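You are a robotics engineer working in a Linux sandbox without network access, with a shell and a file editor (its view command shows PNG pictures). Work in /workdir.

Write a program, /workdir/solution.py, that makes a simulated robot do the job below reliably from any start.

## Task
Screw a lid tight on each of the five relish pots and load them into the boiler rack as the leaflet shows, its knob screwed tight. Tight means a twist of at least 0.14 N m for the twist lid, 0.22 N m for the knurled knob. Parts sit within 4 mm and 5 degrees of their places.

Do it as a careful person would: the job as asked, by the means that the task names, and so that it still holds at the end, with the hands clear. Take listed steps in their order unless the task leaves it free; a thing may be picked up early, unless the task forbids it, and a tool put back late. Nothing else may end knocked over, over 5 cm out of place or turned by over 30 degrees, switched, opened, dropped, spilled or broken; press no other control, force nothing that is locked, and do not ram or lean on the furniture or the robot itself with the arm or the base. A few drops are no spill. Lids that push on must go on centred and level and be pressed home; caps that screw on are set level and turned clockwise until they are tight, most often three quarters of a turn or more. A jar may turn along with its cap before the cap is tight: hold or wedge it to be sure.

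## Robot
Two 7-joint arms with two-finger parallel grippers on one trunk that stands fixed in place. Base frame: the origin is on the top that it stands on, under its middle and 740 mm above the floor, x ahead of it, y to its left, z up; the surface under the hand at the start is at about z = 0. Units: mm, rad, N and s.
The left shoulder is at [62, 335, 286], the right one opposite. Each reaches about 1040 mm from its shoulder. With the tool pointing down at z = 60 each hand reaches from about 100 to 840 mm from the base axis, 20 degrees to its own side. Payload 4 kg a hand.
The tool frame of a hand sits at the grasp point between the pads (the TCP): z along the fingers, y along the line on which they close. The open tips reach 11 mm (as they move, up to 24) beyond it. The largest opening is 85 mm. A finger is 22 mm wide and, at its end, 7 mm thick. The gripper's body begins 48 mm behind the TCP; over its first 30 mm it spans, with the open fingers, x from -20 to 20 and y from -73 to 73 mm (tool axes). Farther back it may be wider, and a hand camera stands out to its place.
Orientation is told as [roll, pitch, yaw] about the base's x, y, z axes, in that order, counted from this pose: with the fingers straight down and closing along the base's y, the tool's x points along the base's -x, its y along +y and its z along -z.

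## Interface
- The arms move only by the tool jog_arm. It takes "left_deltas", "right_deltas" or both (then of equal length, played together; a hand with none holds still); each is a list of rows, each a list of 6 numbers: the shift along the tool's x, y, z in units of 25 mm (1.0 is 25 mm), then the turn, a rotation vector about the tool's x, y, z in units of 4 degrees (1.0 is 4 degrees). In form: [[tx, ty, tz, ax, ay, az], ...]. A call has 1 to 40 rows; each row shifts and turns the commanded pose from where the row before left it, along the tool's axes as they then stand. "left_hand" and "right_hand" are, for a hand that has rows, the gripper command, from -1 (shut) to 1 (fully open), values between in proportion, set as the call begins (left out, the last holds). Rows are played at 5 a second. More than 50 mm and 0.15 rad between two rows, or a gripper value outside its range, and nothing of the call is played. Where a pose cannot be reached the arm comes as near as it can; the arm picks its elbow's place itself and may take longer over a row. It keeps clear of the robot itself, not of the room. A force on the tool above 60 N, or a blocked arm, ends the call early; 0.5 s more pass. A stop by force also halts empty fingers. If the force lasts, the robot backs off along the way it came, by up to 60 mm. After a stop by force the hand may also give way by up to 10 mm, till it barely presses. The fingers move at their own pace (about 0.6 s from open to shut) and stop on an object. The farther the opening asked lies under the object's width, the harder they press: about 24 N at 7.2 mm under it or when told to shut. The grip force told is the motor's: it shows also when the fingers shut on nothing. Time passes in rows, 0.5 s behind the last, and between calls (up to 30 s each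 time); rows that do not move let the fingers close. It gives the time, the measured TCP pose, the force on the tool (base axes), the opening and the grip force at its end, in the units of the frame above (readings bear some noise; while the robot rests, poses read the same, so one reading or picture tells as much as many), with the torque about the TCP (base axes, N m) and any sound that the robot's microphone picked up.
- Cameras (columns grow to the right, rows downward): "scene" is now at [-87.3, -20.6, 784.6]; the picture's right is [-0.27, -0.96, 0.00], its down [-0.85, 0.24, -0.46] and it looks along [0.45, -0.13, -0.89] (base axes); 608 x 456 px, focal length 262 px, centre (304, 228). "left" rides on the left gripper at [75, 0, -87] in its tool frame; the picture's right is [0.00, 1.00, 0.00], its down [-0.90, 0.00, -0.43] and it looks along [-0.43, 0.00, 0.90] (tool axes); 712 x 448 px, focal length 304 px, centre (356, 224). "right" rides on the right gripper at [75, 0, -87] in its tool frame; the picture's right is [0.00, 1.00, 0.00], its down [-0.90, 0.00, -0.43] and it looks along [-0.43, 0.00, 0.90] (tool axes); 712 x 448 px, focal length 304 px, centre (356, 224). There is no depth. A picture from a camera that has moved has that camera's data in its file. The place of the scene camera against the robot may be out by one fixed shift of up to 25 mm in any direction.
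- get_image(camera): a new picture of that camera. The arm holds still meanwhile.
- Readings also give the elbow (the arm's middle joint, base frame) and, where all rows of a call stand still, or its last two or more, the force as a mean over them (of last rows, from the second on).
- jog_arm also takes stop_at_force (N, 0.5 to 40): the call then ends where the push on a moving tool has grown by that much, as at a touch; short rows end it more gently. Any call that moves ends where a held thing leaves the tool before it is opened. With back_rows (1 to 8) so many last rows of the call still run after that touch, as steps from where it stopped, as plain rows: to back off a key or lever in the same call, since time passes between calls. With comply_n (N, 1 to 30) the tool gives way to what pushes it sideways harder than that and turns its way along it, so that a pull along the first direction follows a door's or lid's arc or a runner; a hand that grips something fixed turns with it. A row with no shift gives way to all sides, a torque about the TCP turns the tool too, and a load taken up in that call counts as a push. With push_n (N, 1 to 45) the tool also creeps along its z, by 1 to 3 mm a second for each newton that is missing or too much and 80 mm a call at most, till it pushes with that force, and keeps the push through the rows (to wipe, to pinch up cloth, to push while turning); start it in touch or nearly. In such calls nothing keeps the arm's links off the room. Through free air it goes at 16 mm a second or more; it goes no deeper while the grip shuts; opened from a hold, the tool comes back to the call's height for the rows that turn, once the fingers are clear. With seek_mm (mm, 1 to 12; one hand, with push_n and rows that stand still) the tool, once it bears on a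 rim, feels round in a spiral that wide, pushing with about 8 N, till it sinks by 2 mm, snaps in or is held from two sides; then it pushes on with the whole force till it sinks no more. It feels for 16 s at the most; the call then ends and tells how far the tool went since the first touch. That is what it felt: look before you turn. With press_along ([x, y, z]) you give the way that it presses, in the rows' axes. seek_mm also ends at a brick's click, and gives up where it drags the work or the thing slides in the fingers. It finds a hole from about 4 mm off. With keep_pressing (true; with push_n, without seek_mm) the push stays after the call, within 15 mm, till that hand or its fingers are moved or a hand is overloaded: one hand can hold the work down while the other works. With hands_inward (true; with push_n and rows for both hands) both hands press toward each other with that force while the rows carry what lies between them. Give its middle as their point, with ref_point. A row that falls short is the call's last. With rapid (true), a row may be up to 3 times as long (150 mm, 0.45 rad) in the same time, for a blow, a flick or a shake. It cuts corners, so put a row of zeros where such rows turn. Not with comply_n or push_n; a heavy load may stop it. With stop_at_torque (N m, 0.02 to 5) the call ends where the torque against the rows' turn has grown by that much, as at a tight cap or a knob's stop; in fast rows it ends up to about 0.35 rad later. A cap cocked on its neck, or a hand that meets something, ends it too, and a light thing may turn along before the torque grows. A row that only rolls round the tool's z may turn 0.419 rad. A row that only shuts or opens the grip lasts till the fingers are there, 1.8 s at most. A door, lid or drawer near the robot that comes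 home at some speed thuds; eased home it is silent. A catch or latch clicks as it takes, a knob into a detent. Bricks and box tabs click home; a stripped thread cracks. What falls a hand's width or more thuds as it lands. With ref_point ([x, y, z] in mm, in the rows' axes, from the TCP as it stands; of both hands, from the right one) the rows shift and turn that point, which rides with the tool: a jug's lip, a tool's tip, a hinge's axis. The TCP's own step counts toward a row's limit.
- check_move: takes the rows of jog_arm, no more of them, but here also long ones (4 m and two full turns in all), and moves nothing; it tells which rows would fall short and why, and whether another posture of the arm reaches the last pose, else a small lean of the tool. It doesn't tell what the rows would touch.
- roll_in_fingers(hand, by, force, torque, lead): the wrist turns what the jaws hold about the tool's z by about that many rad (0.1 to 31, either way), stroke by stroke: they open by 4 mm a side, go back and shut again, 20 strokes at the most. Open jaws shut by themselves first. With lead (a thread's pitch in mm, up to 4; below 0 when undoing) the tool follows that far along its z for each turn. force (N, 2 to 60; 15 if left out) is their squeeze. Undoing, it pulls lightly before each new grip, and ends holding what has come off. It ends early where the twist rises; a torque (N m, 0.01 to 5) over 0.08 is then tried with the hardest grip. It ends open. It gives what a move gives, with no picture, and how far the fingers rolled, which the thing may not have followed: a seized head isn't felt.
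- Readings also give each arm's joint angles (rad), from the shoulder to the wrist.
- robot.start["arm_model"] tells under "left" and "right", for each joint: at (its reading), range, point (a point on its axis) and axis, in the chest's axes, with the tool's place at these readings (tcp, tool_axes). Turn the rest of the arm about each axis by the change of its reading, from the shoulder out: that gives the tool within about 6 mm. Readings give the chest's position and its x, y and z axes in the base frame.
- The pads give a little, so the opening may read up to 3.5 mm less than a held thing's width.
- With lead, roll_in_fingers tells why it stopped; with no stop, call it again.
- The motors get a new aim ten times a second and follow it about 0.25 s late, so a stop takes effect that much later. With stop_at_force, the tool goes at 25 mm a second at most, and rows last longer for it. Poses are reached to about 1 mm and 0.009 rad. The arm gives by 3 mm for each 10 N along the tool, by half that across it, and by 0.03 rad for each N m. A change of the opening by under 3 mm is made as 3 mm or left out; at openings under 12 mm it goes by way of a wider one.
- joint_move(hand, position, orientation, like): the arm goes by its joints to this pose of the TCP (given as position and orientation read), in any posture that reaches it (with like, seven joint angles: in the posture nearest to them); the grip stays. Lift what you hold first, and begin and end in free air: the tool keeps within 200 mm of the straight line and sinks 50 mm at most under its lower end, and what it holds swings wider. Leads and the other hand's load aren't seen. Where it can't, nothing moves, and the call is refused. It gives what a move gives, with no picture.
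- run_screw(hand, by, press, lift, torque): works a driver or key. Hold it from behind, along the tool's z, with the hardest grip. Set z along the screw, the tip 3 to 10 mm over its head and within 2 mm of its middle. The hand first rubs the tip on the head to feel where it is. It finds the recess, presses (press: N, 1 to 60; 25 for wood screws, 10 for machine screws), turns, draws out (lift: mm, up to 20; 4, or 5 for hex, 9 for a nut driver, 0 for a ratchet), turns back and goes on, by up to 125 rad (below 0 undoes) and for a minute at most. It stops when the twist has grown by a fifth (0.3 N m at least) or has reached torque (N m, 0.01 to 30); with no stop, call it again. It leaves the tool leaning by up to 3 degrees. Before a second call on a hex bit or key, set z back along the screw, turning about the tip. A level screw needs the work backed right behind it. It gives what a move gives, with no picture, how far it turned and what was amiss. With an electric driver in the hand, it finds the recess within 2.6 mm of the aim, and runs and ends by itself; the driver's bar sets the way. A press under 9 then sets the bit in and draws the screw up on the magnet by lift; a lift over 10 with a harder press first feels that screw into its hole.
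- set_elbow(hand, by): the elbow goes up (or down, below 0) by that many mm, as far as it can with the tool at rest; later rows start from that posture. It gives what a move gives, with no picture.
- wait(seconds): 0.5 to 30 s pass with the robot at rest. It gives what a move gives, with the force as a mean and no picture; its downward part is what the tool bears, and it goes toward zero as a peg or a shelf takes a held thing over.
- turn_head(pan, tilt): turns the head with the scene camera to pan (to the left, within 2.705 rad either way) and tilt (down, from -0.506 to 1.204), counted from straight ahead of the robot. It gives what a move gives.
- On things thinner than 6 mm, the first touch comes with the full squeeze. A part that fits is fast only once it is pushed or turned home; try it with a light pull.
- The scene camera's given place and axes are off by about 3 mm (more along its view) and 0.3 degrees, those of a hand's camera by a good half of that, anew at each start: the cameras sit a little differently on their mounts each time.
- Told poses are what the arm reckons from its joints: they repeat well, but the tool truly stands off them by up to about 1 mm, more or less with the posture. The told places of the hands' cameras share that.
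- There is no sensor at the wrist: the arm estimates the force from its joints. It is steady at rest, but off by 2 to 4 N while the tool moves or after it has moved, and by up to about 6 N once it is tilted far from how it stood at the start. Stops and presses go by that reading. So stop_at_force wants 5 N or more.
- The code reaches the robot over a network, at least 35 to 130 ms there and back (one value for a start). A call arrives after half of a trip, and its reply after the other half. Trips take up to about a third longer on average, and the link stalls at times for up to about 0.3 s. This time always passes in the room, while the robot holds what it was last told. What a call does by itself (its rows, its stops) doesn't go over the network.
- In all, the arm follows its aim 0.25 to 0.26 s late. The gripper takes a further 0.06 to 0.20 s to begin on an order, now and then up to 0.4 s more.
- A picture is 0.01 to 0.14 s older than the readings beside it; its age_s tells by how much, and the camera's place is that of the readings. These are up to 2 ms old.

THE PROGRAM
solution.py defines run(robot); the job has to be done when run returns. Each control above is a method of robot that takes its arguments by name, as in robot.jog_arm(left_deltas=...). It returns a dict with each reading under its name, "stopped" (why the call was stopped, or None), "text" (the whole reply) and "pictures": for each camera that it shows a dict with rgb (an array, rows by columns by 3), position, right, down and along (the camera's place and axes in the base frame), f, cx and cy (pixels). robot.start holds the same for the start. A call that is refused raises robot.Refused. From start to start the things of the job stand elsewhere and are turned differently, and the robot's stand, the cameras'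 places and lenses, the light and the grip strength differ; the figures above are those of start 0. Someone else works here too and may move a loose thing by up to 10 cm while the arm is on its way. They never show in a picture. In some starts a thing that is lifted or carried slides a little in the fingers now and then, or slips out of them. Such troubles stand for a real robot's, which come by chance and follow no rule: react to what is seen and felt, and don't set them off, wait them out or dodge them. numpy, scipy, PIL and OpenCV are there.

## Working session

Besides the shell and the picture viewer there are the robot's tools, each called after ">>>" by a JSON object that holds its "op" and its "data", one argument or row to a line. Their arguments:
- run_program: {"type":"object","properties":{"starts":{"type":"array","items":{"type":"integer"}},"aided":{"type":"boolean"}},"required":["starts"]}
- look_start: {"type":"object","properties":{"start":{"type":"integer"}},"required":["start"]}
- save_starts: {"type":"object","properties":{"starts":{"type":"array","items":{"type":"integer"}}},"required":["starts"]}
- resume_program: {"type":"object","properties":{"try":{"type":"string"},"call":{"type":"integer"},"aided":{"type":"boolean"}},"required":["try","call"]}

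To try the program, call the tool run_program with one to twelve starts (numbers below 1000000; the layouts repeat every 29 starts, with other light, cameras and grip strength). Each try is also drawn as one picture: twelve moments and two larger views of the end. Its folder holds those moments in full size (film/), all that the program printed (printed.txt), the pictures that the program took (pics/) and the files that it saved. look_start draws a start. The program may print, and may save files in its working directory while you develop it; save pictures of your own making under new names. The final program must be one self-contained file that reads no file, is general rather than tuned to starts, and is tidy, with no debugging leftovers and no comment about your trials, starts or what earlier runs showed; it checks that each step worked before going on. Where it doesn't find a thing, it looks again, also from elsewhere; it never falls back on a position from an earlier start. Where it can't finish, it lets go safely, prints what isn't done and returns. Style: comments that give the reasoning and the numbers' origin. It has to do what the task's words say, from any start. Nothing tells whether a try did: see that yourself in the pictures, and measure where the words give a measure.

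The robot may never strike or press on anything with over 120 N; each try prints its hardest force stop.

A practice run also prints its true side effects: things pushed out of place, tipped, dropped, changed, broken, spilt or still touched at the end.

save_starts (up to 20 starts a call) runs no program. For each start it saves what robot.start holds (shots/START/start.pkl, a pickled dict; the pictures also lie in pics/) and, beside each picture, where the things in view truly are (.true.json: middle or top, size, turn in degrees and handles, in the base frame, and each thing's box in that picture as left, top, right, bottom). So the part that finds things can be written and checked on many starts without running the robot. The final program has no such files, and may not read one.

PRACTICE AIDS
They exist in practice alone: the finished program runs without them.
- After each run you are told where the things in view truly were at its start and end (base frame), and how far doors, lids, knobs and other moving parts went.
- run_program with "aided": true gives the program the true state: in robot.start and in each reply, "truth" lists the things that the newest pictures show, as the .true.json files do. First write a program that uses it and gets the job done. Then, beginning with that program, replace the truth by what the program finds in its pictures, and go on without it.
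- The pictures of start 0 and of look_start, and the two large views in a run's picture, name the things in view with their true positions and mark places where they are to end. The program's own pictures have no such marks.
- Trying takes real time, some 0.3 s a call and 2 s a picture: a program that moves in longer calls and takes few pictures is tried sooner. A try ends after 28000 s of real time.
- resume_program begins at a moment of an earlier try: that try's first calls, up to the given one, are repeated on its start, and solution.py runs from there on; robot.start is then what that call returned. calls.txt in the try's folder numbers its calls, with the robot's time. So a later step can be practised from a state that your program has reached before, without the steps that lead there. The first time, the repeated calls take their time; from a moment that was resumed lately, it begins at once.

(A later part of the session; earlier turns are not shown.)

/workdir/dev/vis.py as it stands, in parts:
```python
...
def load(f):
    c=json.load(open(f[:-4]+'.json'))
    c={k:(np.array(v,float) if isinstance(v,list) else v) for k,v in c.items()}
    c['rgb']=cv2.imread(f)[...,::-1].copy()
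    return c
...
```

```bash
cd /workdir && cat src/9_dev.py; cat dev/vis.py; ls runs shots/0 shots/0/pics
```

```text
# ======== development logging ========
import json as _json, time as _time, traceback as _tb
_SHORT={'boiler rack':'R','ring divider':'V','relish pot':'P','twist lid':'L','clamp disc':'D','knurled knob':'K'}
class _Proxy:
    def __init__(s,robot):
        s._r=robot; s.start=robot.start; s.Refused=robot.Refused; s.n=0; s.log=open('log.txt','w'); s.pics=open('pics.jsonl','w'); s.job=None; s.last=robot.start; s.step=''
    def say(s,*a): print(*a,file=s.log); s.log.flush()
    def __getattr__(s,name):
        def f(**k):
            who='/'.join(x.name for x in _tb.extract_stack()[:-1] if x.name not in ('call','play','follow','f','run','attempt','<module>','_run','<lambda>'))[-60:]
            try: o=getattr(s._r,name)(**k)
            except s.Refused as e:
                s.say('REFUSED',name,who,e); raise
            s.n+=1
            if name=='get_image':
                c=k['camera']; p=o['pictures'][c]; arm=[a for a in s.job.arms if a.name==c]
                ld=arm[0].load if arm else None
                rec=dict(n=s.n,step=s.step,who=who,cam=c,position=np.array(p['position']).tolist(),truth=o.get('truth'),
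                  read={q:np.array(s.last[c+'_'+q]).tolist() for q in ('position','orientation','grip_width')} if arm else None,
                  load=dict(kind=ld.thing.kind.name,offset=ld.offset.tolist(),lean=float(ld.lean),angle=float(ld.angle)) if ld else None,
                  things=[(t.kind.name,t.foot.tolist(),float(t.angle),t in s.job.room.loaded) for t in s.job.room.loose+s.job.room.loaded])
                print(_json.dumps(rec),file=s.pics); s.pics.flush(); s.say(s.n,'PIC',c,who)
            elif name=='check_move':
                if 'every row is in reach' not in o['text']: s.say(s.n,'CHECK',who,o['text'][:300].replace('\n',' | '))
            else:
                s.last=o
                h=k.get('hand') or ('left' if 'left_deltas' in k else 'right')
                ex=[l for l in o['text'].split('\n') if not l.startswith(('left_','right_','chest','clock','head','stopped')) and 'joints allow' not in l]
                opt={a:b for a,b in k.items() if 'deltas' not in a and a not in('hand','like','orientation','position','press_along')}
                rows=np.array(k.get(h+'_deltas',[[0]*6])).sum(0)*[25,25,25,4,4,4]
                tr=''
                if o.get('truth') and o[h+'_position'][2]<145:
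                    tr=' '.join('%s(%d,%d,%d y%d t%d)'%(_SHORT[t['name']],*t['centre'][:2],t['foot_top_z'][0],t['yaw'],t['tilt']) for t in o['truth'] if t['name'] in _SHORT and (apart(t['centre'],o[h+'_position'])<25))
                s.say(s.n,o['clock'],h[0],name[:5] if name!='jog_arm' else '',who.split('/',1)[-1][-34:],'dz%.0f a%.0f'%(rows[2],rows[5]),{a:round(b,2) for a,b in opt.items()} or '',o[h+'_position'],'F',o[h+'_wrist_force'],'Tz',o[h+'_ft_torque'][2],'w',o[h+'_grip_width'],o[h+'_gripper_force'],'q',np.round(o[h+'_joint angles'],1).tolist(),('STOP '+o['stopped'][:110]) if o['stopped'] else '',ex or '',tr)
            return o
        return f
_run=run
def run(robot):
    import builtins
    px=_Proxy(robot); t0=_time.time()
    init,att=Job.__init__,Job.attempt
    def i2(self,r): px.job=self; init(self,r)
    def a2(self,name,step):
        px.step=name; px.say('=====',name,'call',px.n,'real %.0f cpu %.0f'%(_time.time()-t0,_time.process_time())); return att(self,name,step)
    Job.__init__,Job.attempt=i2,a2
    def pr(*a,**k):
        if 'file' not in k:
            px.say('>>>',*a)
            if a and str(a[0]).isupper(): return
        builtins.print(*a,**k)
    globals()['print']=pr
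    try: _run(px)
    except Exception:
        px.say(_tb.format_exc()); raise
    px.say('===== end call',px.n,'real %.0f cpu %.0f'%(_time.time()-t0,_time.process_time()))
    if px.last.get('truth') is not None:
        o=robot.get_image(camera='scene')
        px.say('END',' '.join('%s(%d,%d,%d y%d t%d)'%(_SHORT[t['name']],*t['centre'][:2],t['foot_top_z'][0],t['yaw'],t['tilt']) for t in o['truth'] if t['name'] in _SHORT))
import cv2,numpy as np,json
def load(f):
    c=json.load(open(f[:-4]+'.json'))
    c={k:(np.array(v,float) if isinstance(v,list) else v) for k,v in c.items()}
    c['rgb']=cv2.imread(f)[...,::-1].copy()
    return c
def proj(c,P):
    d=np.asarray(P,float)-c['position']
    z=d@c['along']
    return np.stack([c['cx']+c['f']*(d@c['right'])/z,c['cy']+c['f']*(d@c['down'])/z],-1)
def ray(c,uv):
    uv=np.asarray(uv,float)
    return c['along']+((uv[...,0:1]-c['cx'])*c['right']+(uv[...,1:2]-c['cy'])*c['down'])/c['f']
def onz(c,uv,z):
    r=ray(c,uv); return c['position']+r*((z-c['position'][2])/r[...,2:3])
def circ(x,y,z,r,n=90):
    a=np.linspace(0,2*np.pi,n); return np.stack([x+r*np.cos(a),y+r*np.sin(a),np.full(n,z)],1)
def crop(c,P,half,sc,circs=(),gamma=1):
    u,v=proj(c,P); u0,v0=int(u-half),int(v-half)
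    M=np.array([[sc,0,-sc*u0+(sc-1)/2],[0,sc,-sc*v0+(sc-1)/2]],float)
    im=cv2.warpAffine(c['rgb'][...,::-1].copy(),M,(int(2*half*sc),int(2*half*sc)),flags=cv2.INTER_CUBIC)
    im=(255*(im/255.)**gamma).astype(np.uint8)
    for cc in circs:
        q=(proj(c,circ(*cc,n=40))-0.5-[u0,v0])*sc+(sc-1)/2
        for p in q: cv2.circle(im,(int(round(p[0])),int(round(p[1]))),1,(0,255,0),-1)
    return im[::-1,::-1]
def vplane(c,x,y,w,z0,z1,sc=5,gamma=1):
    "rectify onto the vertical plane through (x,y) facing the camera"
    n=np.array([x,y])-c['position'][:2]; n/=np.linalg.norm(n); t=np.array([n[1],-n[0]])
    s,z=np.meshgrid(np.arange(-w,w,1/sc),np.arange(z1,z0,-1/sc))
    P=np.stack([x+s*t[0],y+s*t[1],z],-1); uv=(proj(c,P)-0.5).astype(np.float32)
    im=cv2.remap(c['rgb'][...,::-1].copy(),uv[...,0],uv[...,1],cv2.INTER_CUBIC)
    im=(255*(im/255.)**gamma).astype(np.uint8)
    for zz in range(int(z0),int(z1),10):
        yy=int((z1-zz)*sc); cv2.line(im,(0,yy),(12,yy),(0,0,255)); cv2.putText(im,str(zz),(14,yy+4),0,0.4,(0,0,255))
        for ss in range(-int(w)//10*10,int(w),10): cv2.circle(im,(int((ss+w)*sc),yy),1,(0,255,0),-1)
    return im
def hplane(c,x,y,z,w,sc=5,gamma=1,grid=True):
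    a,b=np.meshgrid(np.arange(-w,w,1/sc),np.arange(-w,w,1/sc))
    P=np.stack([x-b,y-a,np.full(a.shape,z)],-1); uv=(proj(c,P)-0.5).astype(np.float32)
    im=cv2.remap(c['rgb'][...,::-1].copy(),uv[...,0],uv[...,1],cv2.INTER_CUBIC)
    im=(255*(im/255.)**gamma).astype(np.uint8)
    if grid:
      for i in range(-int(w)//10*10,int(w),10):
        for j in range(-int(w)//10*10,int(w),10): cv2.circle(im,(int((i+w)*sc),int((j+w)*sc)),1,(0,255,0),-1)
    return im
def tile(ims,cols):
    H=max(i.shape[0] for i in ims);W=max(i.shape[1] for i in ims)
    ims=[cv2.copyMakeBorder(np.ascontiguousarray(i),0,H-i.shape[0],0,W-i.shape[1],0) for i in ims]
    while len(ims)%cols: ims.append(np.zeros_like(ims[0]))
    return np.vstack([np.hstack(ims[i:i+cols]) for i in range(0,len(ims),cols)])
runs:
002_start1
004_start0
005_start0
006_start27
007_start27
008_start27
009_start27
010_start27
011_start0
011_start1
011_start10
011_start11
011_start2
011_start3
011_start4
011_start5
011_start6
011_start7
011_start8
011_start9
012_start27
013_start27
014_start27
015_start27
016_start27

shots/0:
pics
start.pkl

shots/0/pics:
000_left.json
000_left.png
000_left.true.json
000_right.json
000_right.png
000_right.true.json
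000_scene.json
000_scene.png
000_scene.true.json
```

```bash
cd /workdir && cut -c1-260 runs/016_start27/log.txt | head -130; ls runs/016_start27 runs/016_start27/pics | head -70
```

```text
===== finding the parts call 0 real 0 cpu 0
1 1.4 l  _run_code/a2/begin/go dz-41 a0  [435.7, 146.7, 399.8] F [0.2, 1.0, 1.8] Tz -0.01 w 85.1 0.1 q [0.1, 0.3, -0.5, 1.3, 0.1, 1.6, 2.6]   
2 3.1 r  _run_code/a2/begin/go dz-79 a0  [423.2, -181.0, 400.2] F [-0.3, -0.1, 1.1] Tz 0.2 w 85.1 0.2 q [-0.2, 0.3, -0.8, 1.3, 0.2, 1.6, 2.6]   
3 11.2 r joint _run_code/a2/begin/unwind dz0 a0  [434.2, -264.1, 399.8] F [-1.1, -0.6, 0.0] Tz 0.26 w 85.1 0.1 q [0.1, 0.2, -0.1, 1.4, 0.0, 1.6, 0.0]   
4 19.4 l joint _run_code/a2/begin/unwind dz0 a0  [434.0, 263.7, 400.6] F [1.5, -1.2, 0.4] Tz 0.05 w 85.1 0.0 q [0.2, 0.2, -0.0, 1.4, 0.0, 1.6, 0.0]   
5 20.9 r turn_ _run_code/a2/begin/from_head dz0 a0 {'pan': -0.6, 'tilt': 1.15} [434.3, -264.0, 399.8] F [-1.1, -0.4, 0.0] Tz 0.26 w 85.1 0.1 q [0.1, 0.2, -0.1, 1.4, 0.0, 1.6, 0.0]   
6 PIC scene _run_module_as_main/_run_code/a2/begin/from_head/shot
7 23.0 r turn_ _run_code/a2/begin/from_head dz0 a0 {'pan': 0.6, 'tilt': 1.15} [434.3, -264.0, 399.8] F [-1.1, -0.4, 0.0] Tz 0.26 w 85.1 0.0 q [0.1, 0.2, -0.1, 1.4, 0.0, 1.6, 0.0]   
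8 PIC scene _run_module_as_main/_run_code/a2/begin/from_head/shot
9 24.7 r turn_ _run_code/a2/begin/from_head dz0 a0 {'pan': 0.0, 'tilt': 1.15} [434.2, -264.0, 399.8] F [-1.1, -0.4, 0.0] Tz 0.26 w 85.1 0.0 q [0.1, 0.2, -0.1, 1.4, 0.0, 1.6, 0.0]   
10 PIC scene _run_module_as_main/_run_code/a2/begin/from_head/shot
11 PIC left _run_module_as_main/_run_code/a2/begin/from_hand/shot
12 27.5 l  _run_code/a2/begin/go dz46 a-0  [611.8, 233.9, 400.1] F [0.8, 2.2, 1.8] Tz -0.32 w 85.1 0.1 q [0.2, 0.2, -0.0, 1.6, -0.0, 0.8, 0.0]   
13 PIC left _run_module_as_main/_run_code/a2/begin/from_hand/shot
14 30.1 l  _run_code/a2/begin/go dz-61 a-0  [434.7, 263.4, 399.9] F [-0.5, 0.5, 1.6] Tz 0.05 w 85.1 0.1 q [0.2, 0.2, -0.0, 1.4, -0.0, 1.6, -0.0]   
15 PIC right _run_module_as_main/_run_code/a2/begin/from_hand/shot
16 32.6 r  _run_code/a2/begin/go dz46 a0  [612.0, -232.6, 400.9] F [-2.3, -0.8, -0.1] Tz 0.14 w 85.1 0.1 q [0.1, 0.2, -0.1, 1.5, 0.0, 0.8, -0.0]   
17 PIC right _run_module_as_main/_run_code/a2/begin/from_hand/shot
18 35.2 r  _run_code/a2/begin/go dz-60 a0  [433.9, -263.7, 400.6] F [-0.7, -0.2, 1.1] Tz 0.2 w 85.1 0.1 q [0.1, 0.2, -0.1, 1.4, 0.0, 1.6, -0.0]   
>>> table (np.float64(-40.0), np.float64(-640.0)) (np.float64(840.0), np.float64(590.0)) Leaflet(front=array([542.23385118, -23.30337852,   0.        ]), back=array([ 0.99756405, -0.06975647,  0.        ]))
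20 38.1 r  begin/true_up/travel/park/take_way dz0 a35  [404.0, -490.8, 400.3] F [0.2, -0.6, 0.4] Tz 0.22 w 85.1 0.0 q [-0.3, 0.1, 0.2, 1.4, -0.0, 1.6, 0.0]   
22 44.2 l  e/a2/begin/true_up/travel/take_way dz225 a128  [275.3, -17.3, 174.5] F [-1.4, -1.0, 2.1] Tz -0.06 w 85.1 0.0 q [0.6, 0.4, -0.5, 1.8, 0.3, 0.9, 1.1]   
23 PIC left run_module_as_main/_run_code/a2/begin/true_up/from_hand/shot
25 50.8 l  e/a2/begin/true_up/travel/take_way dz-0 a-160  [275.0, -17.8, 174.7] F [0.5, -1.2, 0.5] Tz -0.1 w 85.1 0.1 q [1.1, 0.4, 0.1, 1.8, -0.1, 0.9, -1.3]   
26 PIC left run_module_as_main/_run_code/a2/begin/true_up/from_hand/shot
28 56.6 l  begin/true_up/travel/park/take_way dz-225 a-3  [403.2, 490.5, 399.8] F [-0.3, -0.8, 0.3] Tz 0.18 w 85.1 0.1 q [0.1, 0.2, 0.6, 1.4, -0.1, 1.6, 0.1]   
30 62.2 r  e/a2/begin/true_up/travel/take_way dz225 a-0  [275.2, -16.6, 175.0] F [1.8, -0.6, 1.3] Tz 0.18 w 85.1 0.0 q [0.8, 0.3, -0.2, 1.9, 0.1, 0.9, -1.5]   
31 PIC right run_module_as_main/_run_code/a2/begin/true_up/from_hand/shot
33 68.7 r  e/a2/begin/true_up/travel/take_way dz0 a-160  [275.6, -16.6, 174.6] F [-0.2, 0.7, 0.8] Tz 0.17 w 85.1 0.0 q [0.3, 0.5, -0.9, 1.9, 0.5, 1.0, 0.9]   
34 70.8 r set_e true_up/travel/take_way/lift_elbow dz0 a0 {'by': 300} [275.6, -16.4, 174.8] F [0.8, 0.2, 1.1] Tz 0.17 w 85.1 0.1 q [0.8, 0.4, -0.3, 1.9, 0.1, 0.9, 1.3]  ['right hand out of reach, approached as far as the arm can: row 1'] 
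35 PIC right run_module_as_main/_run_code/a2/begin/true_up/from_hand/shot
===== the divider call 35 real 103 cpu 1
37 77.6 r  divider/fetch/pick/travel/take_way dz-12 a151  [437.5, -437.1, 187.7] F [0.3, -0.4, 0.7] Tz 0.24 w 85.1 0.0 q [0.1, 0.4, 0.5, 1.9, -0.2, 1.0, 0.2]   
38 PIC right e_as_main/_run_code/a2/set_divider/fetch/pick/from_hand/shot
39 79.0 r  _code/a2/set_divider/fetch/pick/go dz0 a-0  [439.4, -436.0, 187.7] F [0.0, -0.4, 0.1] Tz 0.3 w 85.1 0.0 q [0.1, 0.4, 0.5, 1.9, -0.2, 1.0, 0.2]   
40 81.0 r  ode/a2/set_divider/fetch/pick/grip dz0 a0 {'right_hand': -0.06} [439.4, -436.0, 187.7] F [0.1, -0.4, 0.2] Tz 0.3 w 39.6 0.0 q [0.1, 0.4, 0.5, 1.9, -0.2, 1.0, 0.2]   
41 82.9 r  _code/a2/set_divider/fetch/pick/go dz98 a-0  [438.9, -435.9, 89.8] F [-0.5, -1.0, 0.4] Tz 0.29 w 39.6 0.0 q [0.0, 0.5, 0.4, 2.0, -0.3, 0.7, 0.3]   V(444,-432,0 y129 t0)
42 PIC right e_as_main/_run_code/a2/set_divider/fetch/pick/from_hand/shot
43 87.1 r  ode/a2/set_divider/fetch/pick/feel dz33 a-0 {'stop_at_force': 7} [438.9, -435.8, 57.4] F [-1.0, -1.4, -0.3] Tz 0.24 w 39.6 0.1 q [-0.0, 0.6, 0.4, 2.0, -0.4, 0.6, 0.4]   V(444,-432,0 y129 t0)
44 89.1 r  ode/a2/set_divider/fetch/pick/grip dz0 a0 {'right_hand': -1.0} [439.1, -435.7, 57.6] F [-0.7, -0.2, 1.2] Tz 0.16 w 24.9 41.2 q [-0.0, 0.6, 0.4, 2.0, -0.4, 0.6, 0.4]   V(444,-432,0 y129 t0)
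45 90.9 r  _code/a2/set_divider/fetch/pick/go dz-40 a0  [439.0, -435.8, 96.7] F [0.5, 0.5, -2.6] Tz 0.16 w 24.9 41.7 q [0.0, 0.5, 0.4, 2.0, -0.3, 0.7, 0.3]   V(444,-432,39 y129 t0)
47 97.1 r  /set_divider/bring/travel/take_way dz-93 a-62  [274.3, -17.5, 190.2] F [0.4, -0.6, -1.2] Tz 0.11 w 24.9 41.6 q [1.0, 0.3, 0.1, 1.9, -0.0, 0.9, -0.1]   
48 PIC right ain/_run_code/a2/set_divider/bring/check_hold/from_hand/shot
>>> LOAD divider [ 0.5 -0.7 -0.6] tilt 0 ang -0.0
49 98.5 r  _run_code/a2/set_divider/insert/go dz-0 a0  [274.3, -17.5, 190.2] F [0.5, -0.6, -1.2] Tz 0.12 w 24.9 41.6 q [1.0, 0.3, 0.1, 1.9, -0.0, 0.9, -0.1]   
50 100.0 r  _run_code/a2/set_divider/insert/go dz33 a0  [274.8, -17.0, 157.8] F [-0.2, -1.6, -0.8] Tz 0.31 w 24.4 41.8 q [1.0, 0.4, 0.1, 2.0, -0.0, 0.8, -0.1]   
51 108.5 r  un_code/a2/set_divider/insert/feel dz99 a0 {'stop_at_force': 7} [274.9, -16.7, 61.4] F [1.1, -0.5, 4.8] Tz 0.31 w 24.4 40.8 q [1.0, 0.6, 0.0, 2.1, -0.0, 0.5, -0.1]   R(275,-17,0 y-97 t0) V(274,-11,4 y-173 t0)
52 110.9 r  e/a2/set_divider/leave/let_go/grip dz0 a0 {'right_hand': -0.06} [274.9, -16.7, 61.3] F [1.4, 0.3, 1.7] Tz 0.17 w 39.6 0.0 q [1.0, 0.6, 0.0, 2.1, -0.0, 0.5, -0.1]   R(275,-17,0 y-97 t0) V(274,-11,4 y-173 t0)
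53 113.0 r  _run_code/a2/set_divider/leave/go dz-124 a0  [274.7, -17.1, 184.3] F [1.7, -0.6, 1.0] Tz 0.2 w 39.6 0.1 q [1.0, 0.3, 0.0, 1.9, -0.0, 0.9, -0.1]   
54 PIC right module_as_main/_run_code/a2/set_divider/leave/from_hand/shot
===== pot 1 call 54 real 187 cpu 1
56 118.8 r  ot/fetch/pick/travel/park/take_way dz-215 a71  [404.6, -490.9, 399.0] F [-0.8, -0.6, 0.7] Tz 0.03 w 39.6 0.1 q [0.1, 0.2, 0.7, 1.4, -0.1, 1.6, 0.1]   
58 123.8 l  set_pot/fetch/pick/travel/take_way dz217 a67  [263.2, 147.9, 182.6] F [-1.3, -2.6, 1.4] Tz 0.16 w 85.1 0.0 q [0.7, 0.1, -0.1, 2.2, 0.0, 0.8, -0.0]   
59 PIC left odule_as_main/_run_code/a2/set_pot/fetch/pick/from_hand/shot
60 125.3 l  _run_code/a2/set_pot/fetch/pick/go dz0 a0  [263.4, 147.8, 182.7] F [-1.2, -2.6, 1.6] Tz 0.17 w 85.1 0.0 q [0.7, 0.1, -0.1, 2.2, 0.0, 0.8, -0.0]   
61 126.9 l  un_code/a2/set_pot/fetch/pick/grip dz0 a0 {'left_hand': 0.65} [263.4, 147.8, 182.6] F [-1.4, -2.8, 1.4] Tz 0.16 w 70.4 0.0 q [0.7, 0.1, -0.1, 2.2, 0.0, 0.8, -0.0]   
62 128.6 l  _run_code/a2/set_pot/fetch/pick/go dz81 a0  [263.2, 147.7, 101.3] F [-0.8, -0.1, 2.0] Tz 0.08 w 70.4 0.1 q [0.7, 0.3, -0.0, 2.3, 0.0, 0.5, 0.0]   P(263,148,0 y-80 t0)
63 129.8 l  _run_code/a2/set_pot/fetch/pick/go dz-0 a-0  [263.4, 147.6, 101.5] F [-0.8, -0.1, 1.8] Tz 0.07 w 70.4 0.1 q [0.7, 0.3, -0.0, 2.3, 0.0, 0.5, 0.0]   P(263,148,0 y-80 t0)
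64 PIC left odule_as_main/_run_code/a2/set_pot/fetch/pick/from_hand/shot
65 135.6 l  un_code/a2/set_pot/fetch/pick/feel dz49 a-0 {'stop_at_force': 7} [263.3, 147.8, 52.1] F [0.5, -1.5, 1.6] Tz 0.2 w 70.4 0.1 q [0.7, 0.5, -0.0, 2.4, 0.0, 0.3, -0.0]   P(263,148,0 y-80 t0)
66 137.4 l  un_code/a2/set_pot/fetch/pick/grip dz0 a0 {'left_hand': -1.0} [263.2, 147.8, 52.2] F [0.0, -2.2, 0.8] Tz 0.2 w 53.7 41.8 q [0.7, 0.5, -0.0, 2.4, 0.0, 0.3, 0.0]   P(263,148,0 y-80 t0)
67 139.4 l  _run_code/a2/set_pot/fetch/pick/go dz-40 a-0  [262.9, 147.8, 92.7] F [-0.1, -1.4, -0.9] Tz -0.17 w 53.7 41.3 q [0.7, 0.3, -0.0, 2.4, 0.0, 0.5, -0.0]   P(262,148,40 y-80 t0)
69 142.9 l  e/a2/set_pot/bring/travel/take_way dz-97 a41  [268.1, 38.4, 189.8] F [-1.2, 0.0, 0.5] Tz 0.06 w 53.7 41.3 q [0.8, 0.3, -0.2, 2.0, 0.1, 0.9, 0.4]   
70 PIC left as_main/_run_code/a2/set_pot/bring/check_hold/from_hand/shot
>>> LOAD pot [-0.   0.9 -0.6] tilt 1 ang 0.0
71 144.3 l  _run_code/a2/set_pot/insert/go dz0 a0  [268.2, 39.1, 189.6] F [0.2, -1.8, -0.2] Tz 0.1 w 53.7 41.8 q [0.8, 0.3, -0.2, 2.0, 0.1, 0.9, 0.4]   
72 146.1 l  _run_code/a2/set_pot/insert/go dz98 a-0  [268.0, 38.5, 92.1] F [-0.4, 0.0, 0.9] Tz 0.11 w 53.7 41.9 q [0.8, 0.5, -0.1, 2.1, 0.1, 0.6, 0.4]   P(268,39,40 y-121 t0)
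73 150.8 l  _run_code/a2/set_pot/insert/feel dz39 a-0 {'stop_at_force': 7} [268.1, 37.9, 56.2] F [-0.8, 0.6, 5.4] Tz 0.21 w 53.7 41.7 q [0.9, 0.5, -0.1, 2.1, 0.1, 0.5, 0.4]   P(268,38,4 y-121 t0)
74 152.8 l  _code/a2/set_pot/leave/let_go/grip dz0 a0 {'left_hand': 0.44} [268.1, 37.9, 56.3] F [1.0, -0.5, 0.6] Tz 0.21 w 60.7 0.0 q [0.9, 0.5, -0.1, 2.1, 0.1, 0.5, 0.4]   P(268,38,4 y-121 t0)
75 154.8 l  _run_code/a2/set_pot/leave/go dz-129 a-0  [268.4, 38.6, 183.0] F [-0.5, -2.1, 0.7] Tz -0.03 w 60.7 0.1 q [0.8, 0.3, -0.2, 2.0, 0.1, 0.9, 0.4]   
76 PIC left run_module_as_main/_run_code/a2/set_pot/leave/from_hand/shot
===== pot 2 call 76 real 267 cpu 2
77 156.8 l  un_code/a2/set_pot/fetch/pick/grip dz0 a0 {'left_hand': 1.0} [268.4, 38.6, 182.7] F [-0.6, -1.9, 0.8] Tz -0.03 w 85.1 0.1 q [0.8, 0.3, -0.2, 2.0, 0.1, 0.9, 0.4]   
79 160.4 l  set_pot/fetch/pick/travel/take_way dz-0 a-62  [381.3, 208.1, 183.2] F [-1.7, -1.8, 0.6] Tz 0.26 w 85.1 0.1 q [0.5, 0.2, 0.2, 2.0, -0.0, 0.9, 0.1]   
80 PIC left odule_as_main/_run_code/a2/set_pot/fetch/pick/from_hand/shot
81 161.8 l  _run_code/a2/set_pot/fetch/pick/go dz-0 a0  [381.3, 208.1, 183.2] F [-1.5, -1.9, 0.7] Tz 0.25 w 85.1 0.1 q [0.5, 0.2, 0.2, 2.0, -0.0, 0.9, 0.1]   
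82 163.6 l  un_code/a2/set_pot/fetch/pick/grip dz0 a0 {'left_hand': 0.65} [381.2, 208.1, 183.2] F [-1.6, -1.8, 0.6] Tz 0.26 w 70.4 0.1 q [0.5, 0.2, 0.2, 2.0, -0.0, 0.9, 0.1]   
83 165.3 l  _run_code/a2/set_pot/fetch/pick/go dz81 a0  [381.6, 208.0, 102.1] F [1.3, -1.3, 1.6] Tz 0.09 w 70.4 0.1 q [0.5, 0.4, 0.2, 2.1, -0.1, 0.6, 0.1]   P(382,208,0 y-89 t0)
84 PIC left odule_as_main/_run_code/a2/set_pot/fetch/pick/from_hand/shot
85 171.0 l  un_code/a2/set_pot/fetch/pick/feel dz49 a0 {'stop_at_force': 7} [381.6, 208.0, 52.0] F [0.9, -0.6, 3.2] Tz 0.07 w 70.4 0.1 q [0.4, 0.5, 0.1, 2.2, -0.1, 0.4, 0.2]   P(382,208,0 y-89 t0)
86 172.9 l  un_code/a2/set_pot/fetch/pick/grip dz0 a0 {'left_hand': -1.0} [382.1, 207.9, 52.0] F [1.3, -0.2, 3.7] Tz 0.02 w 53.9 41.3 q [0.4, 0.5, 0.1, 2.2, -0.1, 0.4, 0.2]   P(382,208,0 y-89 t0)
87 175.0 l  _run_code/a2/set_pot/fetch/pick/go dz-41 a0  [381.9, 208.1, 92.7] F [0.1, 0.2, -0.4] Tz 0.04 w 53.9 41.6 q [0.5, 0.4, 0.2, 2.1, -0.1, 0.6, 0.1]   P(382,208,41 y-89 t0)
89 179.6 l  e/a2/set_pot/bring/travel/take_way dz-97 a-10  [219.9, -6.4, 189.5] F [0.0, -1.6, -1.2] Tz 0.04 w 53.9 41.3 q [1.1, 0.3, -0.0, 1.9, 0.0, 0.9, -0.9]   
90 PIC left as_main/_run_code/a2/set_pot/bring/check_hold/from_hand/shot
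>>> LOAD pot [ 0.2 -0.7  0.5] tilt 0 ang 0.3
91 181.0 l  _run_code/a2/set_pot/insert/go dz0 a-0  [219.9, -6.4, 189.5] F [0.2, -1.5, -1.2] Tz 0.04 w 53.9 41.2 q [1.1, 0.3, -0.0, 1.9, 0.0, 0.9, -0.9]   
92 182.8 l  _run_code/a2/set_pot/insert/go dz98 a-0  [219.8, -6.2, 91.6] F [-0.6, 0.1, 0.4] Tz -0.1 w 53.9 41.1 q [1.1, 0.5, 0.0, 2.1, -0.0, 0.6, -0.9]   P(220,-6,39 y-79 t0)
93 187.8 l  _run_code/a2/set_pot/insert/feel dz39 a-0 {'stop_at_force': 7} [220.1, -6.5, 56.0] F [0.3, -0.5, -0.3] Tz -0.1 w 53.9 41.5 q [1.1, 0.6, 0.0, 2.1, -0.0, 0.5, -0.9] STOP stopped in row 20 (left hand): the force on the tool changed by as much as was a
94 189.4 l  _code/a2/set_pot/leave/let_go/grip dz0 a0 {'left_hand': 0.44} [220.1, -6.5, 56.0] F [-0.2, -0.4, 2.1] Tz -0.13 w 61.2 0.0 q [1.1, 0.6, 0.0, 2.1, -0.0, 0.5, -0.9]   P(220,-6,4 y-79 t0)
95 191.4 l  _run_code/a2/set_pot/leave/go dz-129 a-0  [219.9, -6.4, 185.2] F [0.4, -0.5, 0.4] Tz 0.06 w 61.2 0.1 q [1.1, 0.3, 0.0, 1.9, -0.0, 0.9, -0.9]   
96 PIC left run_module_as_main/_run_code/a2/set_pot/leave/from_hand/shot
===== pot 3 call 96 real 339 cpu 2
97 193.5 r  un_code/a2/set_pot/fetch/pick/grip dz0 a0 {'right_hand': 1.0} [404.6, -490.9, 399.0] F [-0.7, -0.8, 0.5] Tz 0.03 w 85.1 0.2 q [0.1, 0.2, 0.7, 1.4, -0.1, 1.6, 0.1]   
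99 199.7 l  ot/fetch/pick/travel/park/take_way dz-215 a-36  [402.2, 491.9, 398.2] F [-1.2, -0.9, 2.4] Tz -0.04 w 61.2 0.1 q [0.1, 0.2, 0.7, 1.4, -0.1, 1.6, 0.1]   
>>> pot 3: no clear way for the right arm
>>> pot 3: no clear way for the right arm
>>> pot 3: no clear way for the right arm
>>> pot 3: no clear way for the right arm
>>> pot 3: no clear way for the right arm
>>> Not done: pot 3, pot 4, pot 5, lid 1, lid 2, lid 3, lid 4, lid 5, the clamp disc, the knob
===== end call 99 real 354 cpu 2
END R(275,-17,0 y-97 t0) V(274,-11,4 y-173 t0) P(220,-6,4 y-79 t0) P(268,38,4 y-121 t0) P(160,308,0 y108 t0) P(294,292,0 y100 t0) P(495,245,0 y-122 t0) D(464,392,0 y25 t0) L(225,-339,0 y179 t0) L(149,-273,0 y-85 t0) L(263,-180,0 y-108 t0) L(400,-199,0 y-76 t0)
runs/016_start27:
calls.txt
film
film.png
log.txt
pics
pics.jsonl
printed.txt
solution.py

runs/016_start27/pics:
000_left.json
000_left.png
000_right.json
000_right.png
000_scene.json
000_scene.png
008_scene.json
008_scene.png
010_scene.json
010_scene.png
012_scene.json
012_scene.png
013_left.json
013_left.png
015_left.json
015_left.png
018_right.json
018_right.png
020_right.json
020_right.png
028_left.json
028_left.png
032_left.json
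032_left.png
039_right.json
039_right.png
044_right.json
044_right.png
048_right.json
048_right.png
053_right.json
053_right.png
061_right.json
061_right.png
068_right.json
068_right.png
074_left.json
074_left.png
080_left.json
080_left.png
088_left.json
088_left.png
095_left.json
095_left.png
100_left.json
100_left.png
104_left.json
104_left.png
111_left.json
111_left.png
119_left.json
119_left.png
123_scene.json
123_scene.png
```

```bash
cd /workdir && cat shots/27/pics/000_scene.true.json | head -c 2500; echo; ls dev v | head -100; cat lay.py
```

```text
{"time_s": 0.0, "things": [{"name": "boiler rack", "centre": [275.0, -17.0, 52.0], "size": [188.0, 188.0, 103.0], "yaw": -97.0, "tilt": 0, "foot_top_z": [0.0, 103.0], "box": [280, 207, 333, 255]}, {"name": "ring divider", "centre": [444.0, -432.0, 26.0], "size": [169.0, 165.0, 52.0], "yaw": 129.0, "tilt": 0, "foot_top_z": [0.0, 52.0], "box": [393, 168, 439, 208]}, {"name": "relish pot", "centre": [382.0, 208.0, 34.0], "size": [54.0, 54.0, 68.0], "yaw": -89.0, "tilt": 0, "foot_top_z": [0.0, 68.0], "box": [234, 192, 252, 212]}, {"name": "relish pot", "centre": [263.0, 148.0, 34.0], "size": [54.0, 54.0, 68.0], "yaw": -80.0, "tilt": 0, "foot_top_z": [0.0, 68.0], "box": [249, 221, 267, 242]}, {"name": "relish pot", "centre": [160.0, 308.0, 34.0], "size": [54.0, 54.0, 68.0], "yaw": 108.0, "tilt": 0, "foot_top_z": [0.0, 68.0], "box": [195, 251, 218, 272]}, {"name": "relish pot", "centre": [294.0, 292.0, 34.0], "size": [54.0, 54.0, 68.0], "yaw": 100.0, "tilt": 0, "foot_top_z": [0.0, 68.0], "box": [207, 214, 227, 235]}, {"name": "relish pot", "centre": [495.0, 245.0, 34.0], "size": [54.0, 54.0, 68.0], "yaw": -122.0, "tilt": 0, "foot_top_z": [0.0, 68.0], "box": [227, 166, 245, 187]}, {"name": "clamp disc", "centre": [464.0, 392.0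, 9.0], "size": [139.0, 139.0, 18.0], "yaw": 25.0, "tilt": 0, "foot_top_z": [0.0, 18.0], "box": [181, 175, 217, 205]}, {"name": "twist lid", "centre": [225.0, -339.0, 6.0], "size": [53.0, 53.0, 11.0], "yaw": 179.0, "tilt": 0, "foot_top_z": [0.0, 11.0], "box": [392, 233, 408, 247]}, {"name": "twist lid", "centre": [149.0, -273.0, 6.0], "size": [53.0, 53.0, 11.0], "yaw": -85.0, "tilt": 0, "foot_top_z": [0.0, 11.0], "box": [377, 254, 393, 270]}, {"name": "twist lid", "centre": [263.0, -180.0, 6.0], "size": [53.0, 53.0, 11.0], "yaw": -108.0, "tilt": 0, "foot_top_z": [0.0, 11.0], "box": [345, 224, 361, 239]}, {"name": "twist lid", "centre": [400.0, -199.0, 6.0], "size": [53.0, 53.0, 11.0], "yaw": -76.0, "tilt": 0, "foot_top_z": [0.0, 11.0], "box": [346, 192, 360, 205]}, {"name": "twist lid", "centre": [96.0, -73.0, 6.0], "size": [53.0, 53.0, 11.0], "yaw": -108.0, "tilt": 0, "foot_top_z": [0.0, 11.0], "box": [318, 271, 334, 288]}, {"name": "knurled knob", "centre": [431.0, -108.0, 17.0], "size": [36.0, 36.0, 33.0], "yaw": 166.0, "tilt": 0, "foot_top_z": [0.0, 33.0], "box": [324, 185, 334, 196]}, {"name": "leaflet", "centre": [638.0, -30.0, 133.0], "size": [420.0, 193.0, 265.0], "yaw": -94.0, "tilt": 0, "foot_top_z": [0.0, 265.0], "box": [246, 82, 
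dev:
b1.py
base0.py
fing.py
ikfit.py
kin0.py
sheet.py
top.py
vis.py

v:
a.png
b.png
sc0.png
sc1.png
sc2.png
sc3.png
sc4.png
import json,pickle,numpy as np
for s in range(29):
    th={}
    for c in ['scene','left','right']:
        for t in json.load(open(f'shots/{s}/pics/000_{c}.true.json'))['things']:
            th[(t['name'],tuple(t['centre']))]=t
    d=pickle.load(open(f'shots/{s}/start.pkl','rb'))
    print('START',s,'L',d['left_position'],'R',d['right_position'],'head',d['head pan, tilt'],'chest',d['chest position'], 'f',[d['pictures'][c]['f'] for c in ['scene','left','right']])
    by={}
    for (n,c),t in th.items(): by.setdefault(n,[]).append(t)
    for n in sorted(by):
        print('   ',n,len(by[n]),by[n][0]['size'],[(int(t['centre'][0]),int(t['centre'][1]),int(t['centre'][2]),int(t['yaw']),t['tilt']) for t in by[n]])
```

```bash
cd /workdir && for d in runs/011_*; do stat -c '%y %n' $d/calls.txt $d/film.png; done | sort | head -30; cat runs/011_start0/calls.txt | head -30; stat -c '%y %n' runs/010*/calls.txt runs/012*/calls.txt; head -20 runs/016_start27/calls.txt
```

```text
1970-01-01 00:00:00.000000000 +0000 runs/011_start0/calls.txt
1970-01-01 00:00:00.000000000 +0000 runs/011_start0/film.png
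1970-01-01 00:00:00.000000000 +0000 runs/011_start1/calls.txt
1970-01-01 00:00:00.000000000 +0000 runs/011_start1/film.png
1970-01-01 00:00:00.000000000 +0000 runs/011_start10/calls.txt
1970-01-01 00:00:00.000000000 +0000 runs/011_start10/film.png
1970-01-01 00:00:00.000000000 +0000 runs/011_start11/calls.txt
1970-01-01 00:00:00.000000000 +0000 runs/011_start11/film.png
1970-01-01 00:00:00.000000000 +0000 runs/011_start2/calls.txt
1970-01-01 00:00:00.000000000 +0000 runs/011_start2/film.png
1970-01-01 00:00:00.000000000 +0000 runs/011_start3/calls.txt
1970-01-01 00:00:00.000000000 +0000 runs/011_start3/film.png
1970-01-01 00:00:00.000000000 +0000 runs/011_start4/calls.txt
1970-01-01 00:00:00.000000000 +0000 runs/011_start4/film.png
1970-01-01 00:00:00.000000000 +0000 runs/011_start5/calls.txt
1970-01-01 00:00:00.000000000 +0000 runs/011_start5/film.png
1970-01-01 00:00:00.000000000 +0000 runs/011_start6/calls.txt
1970-01-01 00:00:00.000000000 +0000 runs/011_start6/film.png
1970-01-01 00:00:00.000000000 +0000 runs/011_start7/calls.txt
1970-01-01 00:00:00.000000000 +0000 runs/011_start7/film.png
1970-01-01 00:00:00.000000000 +0000 runs/011_start8/calls.txt
1970-01-01 00:00:00.000000000 +0000 runs/011_start8/film.png
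1970-01-01 00:00:00.000000000 +0000 runs/011_start9/calls.txt
1970-01-01 00:00:00.000000000 +0000 runs/011_start9/film.png
1 2.8 s jog_arm
1970-01-01 00:00:00.000000000 +0000 runs/010_start27/calls.txt
1970-01-01 00:00:00.000000000 +0000 runs/012_start27/calls.txt
1 1.4 s jog_arm
2 3.1 s jog_arm
3 11.2 s joint_move
4 19.4 s joint_move
5 20.9 s turn_head
6 21.1 s get_image
7 23.0 s turn_head
8 23.2 s get_image
9 24.7 s turn_head
10 24.9 s get_image
11 25.0 s get_image
12 27.5 s jog_arm
13 27.6 s get_image
14 30.1 s jog_arm
15 30.2 s get_image
16 32.6 s jog_arm
17 32.8 s get_image
18 35.2 s jog_arm
19 35.4 s check_move
20 38.1 s jog_arm
```

View /workdir/runs/016_start27/film.png

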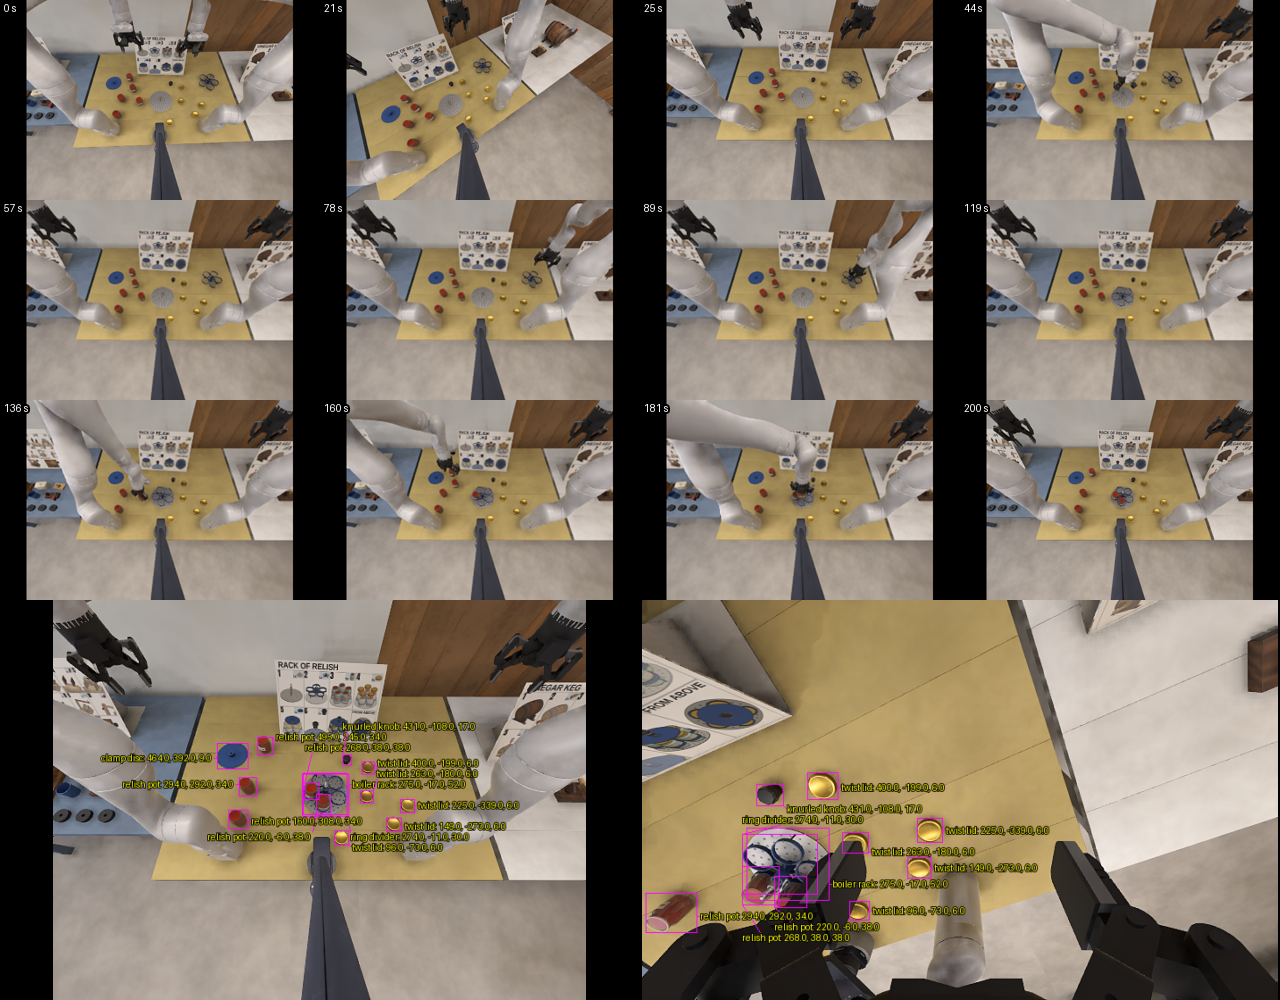

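```bash
cd /workdir && python - <<'E'
import json,pickle,numpy as np
for s in range(29):
    th={}
    for c in ['scene','left','right']:
        for t in json.load(open(f'shots/{s}/pics/000_{c}.true.json'))['things']:
            th[(t['name'],tuple(t['centre']))]=t
    n={}
    for (k,c),t in th.items(): n[k]=n.get(k,0)+1
    print(s,[n.get(k,0) for k in ['boiler rack','ring divider','relish pot','twist lid','clamp disc','knurled knob']],[(t['centre'][:2],t['yaw']) for t in th.values() if t['name']=='leaflet'], [t['centre'][:2] for t in th.values() if t['name']=='boiler rack'])
E
python - <<'E'
import pickle
d=pickle.load(open('/workdir/shots/3/start.pkl','rb'))
print({k:(v if k not in('pictures','arm_model','text') else '..') for k,v in d.items()}); print({k:(v if k!='rgb' else v.shape) for k,v in d['pictures']['left'].items()})
E
```

```text
0 [1, 1, 5, 4, 1, 1] [([559.0, -183.0], -96.0)] [[322.0, -142.0]]
1 [1, 1, 5, 5, 1, 1] [([633.0, 117.0], -105.0)] [[360.0, 132.0]]
2 [1, 1, 5, 5, 1, 1] [([460.0, -266.0], 179.0)] [[530.0, 50.0]]
3 [1, 1, 5, 5, 1, 1] [([447.0, 266.0], -1.0)] [[470.0, -50.0]]
4 [1, 1, 5, 5, 1, 1] [([413.0, 255.0], 15.0)] [[493.0, -44.0]]
5 [1, 1, 5, 5, 1, 1] [([559.0, -47.0], -87.0)] [[262.0, -22.0]]
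6 [1, 1, 5, 5, 1, 1] [([626.0, -161.0], 176.0)] [[529.0, 246.0]]
7 [1, 1, 5, 5, 1, 1] [([605.0, -99.0], -82.0)] [[337.0, -141.0]]
8 [1, 1, 5, 5, 1, 1] [([633.0, 16.0], -92.0)] [[204.0, 7.0]]
9 [1, 1, 5, 5, 1, 1] [([431.0, -254.0], -180.0)] [[336.0, 80.0]]
10 [1, 1, 5, 5, 1, 1] [([580.0, 211.0], -5.0)] [[499.0, -189.0]]
11 [1, 1, 5, 5, 1, 1] [([627.0, -200.0], -87.0)] [[265.0, -98.0]]
12 [1, 1, 5, 5, 1, 1] [([615.0, -59.0], -86.0)] [[220.0, -128.0]]
13 [1, 1, 5, 5, 1, 1] [([612.0, -57.0], -88.0)] [[327.0, 17.0]]
14 [1, 1, 5, 5, 1, 1] [([452.0, -273.0], 175.0)] [[430.0, 50.0]]
15 [1, 1, 4, 5, 1, 1] [([621.0, 143.0], -97.0)] [[300.0, 80.0]]
16 [1, 1, 5, 5, 1, 1] [([480.0, 287.0], -5.0)] [[470.0, -50.0]]
17 [1, 1, 5, 5, 1, 1] [([629.0, 111.0], -93.0)] [[300.0, 80.0]]
18 [1, 1, 5, 4, 1, 1] [([627.0, -177.0], -92.0)] [[358.0, -137.0]]
19 [1, 1, 5, 5, 1, 1] [([629.0, -143.0], -78.0)] [[297.0, -153.0]]
20 [1, 1, 5, 5, 1, 1] [([472.0, -214.0], -177.0)] [[477.0, 80.0]]
21 [1, 1, 5, 5, 1, 1] [([546.0, 262.0], 0.0)] [[470.0, -50.0]]
22 [1, 1, 5, 5, 1, 1] [([620.0, 240.0], -84.0)] [[336.0, 185.0]]
23 [1, 1, 5, 5, 1, 1] [([528.0, -285.0], -173.0)] [[523.0, 37.0]]
24 [1, 1, 5, 5, 1, 1] [([444.0, 287.0], -1.0)] [[470.0, -65.0]]
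25 [1, 1, 5, 5, 1, 1] [([502.0, 273.0], 1.0)] [[462.0, -61.0]]
26 [1, 1, 3, 5, 1, 1] [([630.0, 172.0], -91.0)] [[300.0, 180.0]]
27 [1, 1, 5, 5, 1, 1] [([638.0, -30.0], -94.0)] [[275.0, -17.0]]
28 [1, 1, 5, 5, 1, 1] [([478.0, 205.0], -6.0)] [[501.0, -41.0]]
{'stopped': None, 'text': '..', 'clock': 0.0, 'left_position': [440.4, 134.9, 290.0], 'left_orientation': [0.0, -0.001, 0.002], 'left_wrist_force': [0.0, 0.0, 0.0], 'left_ft_torque': [0.0, 0.0, 0.0], 'left_grip_width': 85.3, 'left_gripper_force': 0.0, 'left_joint angles': [0.031, 0.368, -0.627, 1.536, 0.222, 1.307, 2.457], 'left_elbow': [208.1, 332.0, 680.1], 'right_position': [425.3, -177.0, 349.9], 'right_orientation': [0.001, -0.002, -0.001], 'right_wrist_force': [0.0, 0.0, 0.0], 'right_ft_torque': [0.0, 0.0, 0.0], 'right_grip_width': 85.3, 'right_gripper_force': 0.2, 'right_joint angles': [-0.307, 0.333, -0.983, 1.473, 0.276, 1.48, 2.466], 'right_elbow': [184.0, -378.0, 684.9], 'chest position': [0.0, 0.2, 285.8], 'chest axes': [[1.0, 0.0, 0.0], [0.0, 1.0, 0.0], [0.0, 0.0, 1.0]], 'head pan, tilt': [0.056, 1.045], 'pictures': '..', 'arm_model': '..'}
{'position': array([366. , 135.6, 376.3]), 'right': array([-9.0e-04,  1.0e+00,  1.3e-03]), 'down': array([9.021e-01, 4.000e-04, 4.316e-01]), 'along': array([ 0.4316,  0.0016, -0.9021]), 'f': 304.2, 'cx': 356.0, 'cy': 224.0, 'age_s': 0.054, 'rgb': (448, 712, 3)}
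```

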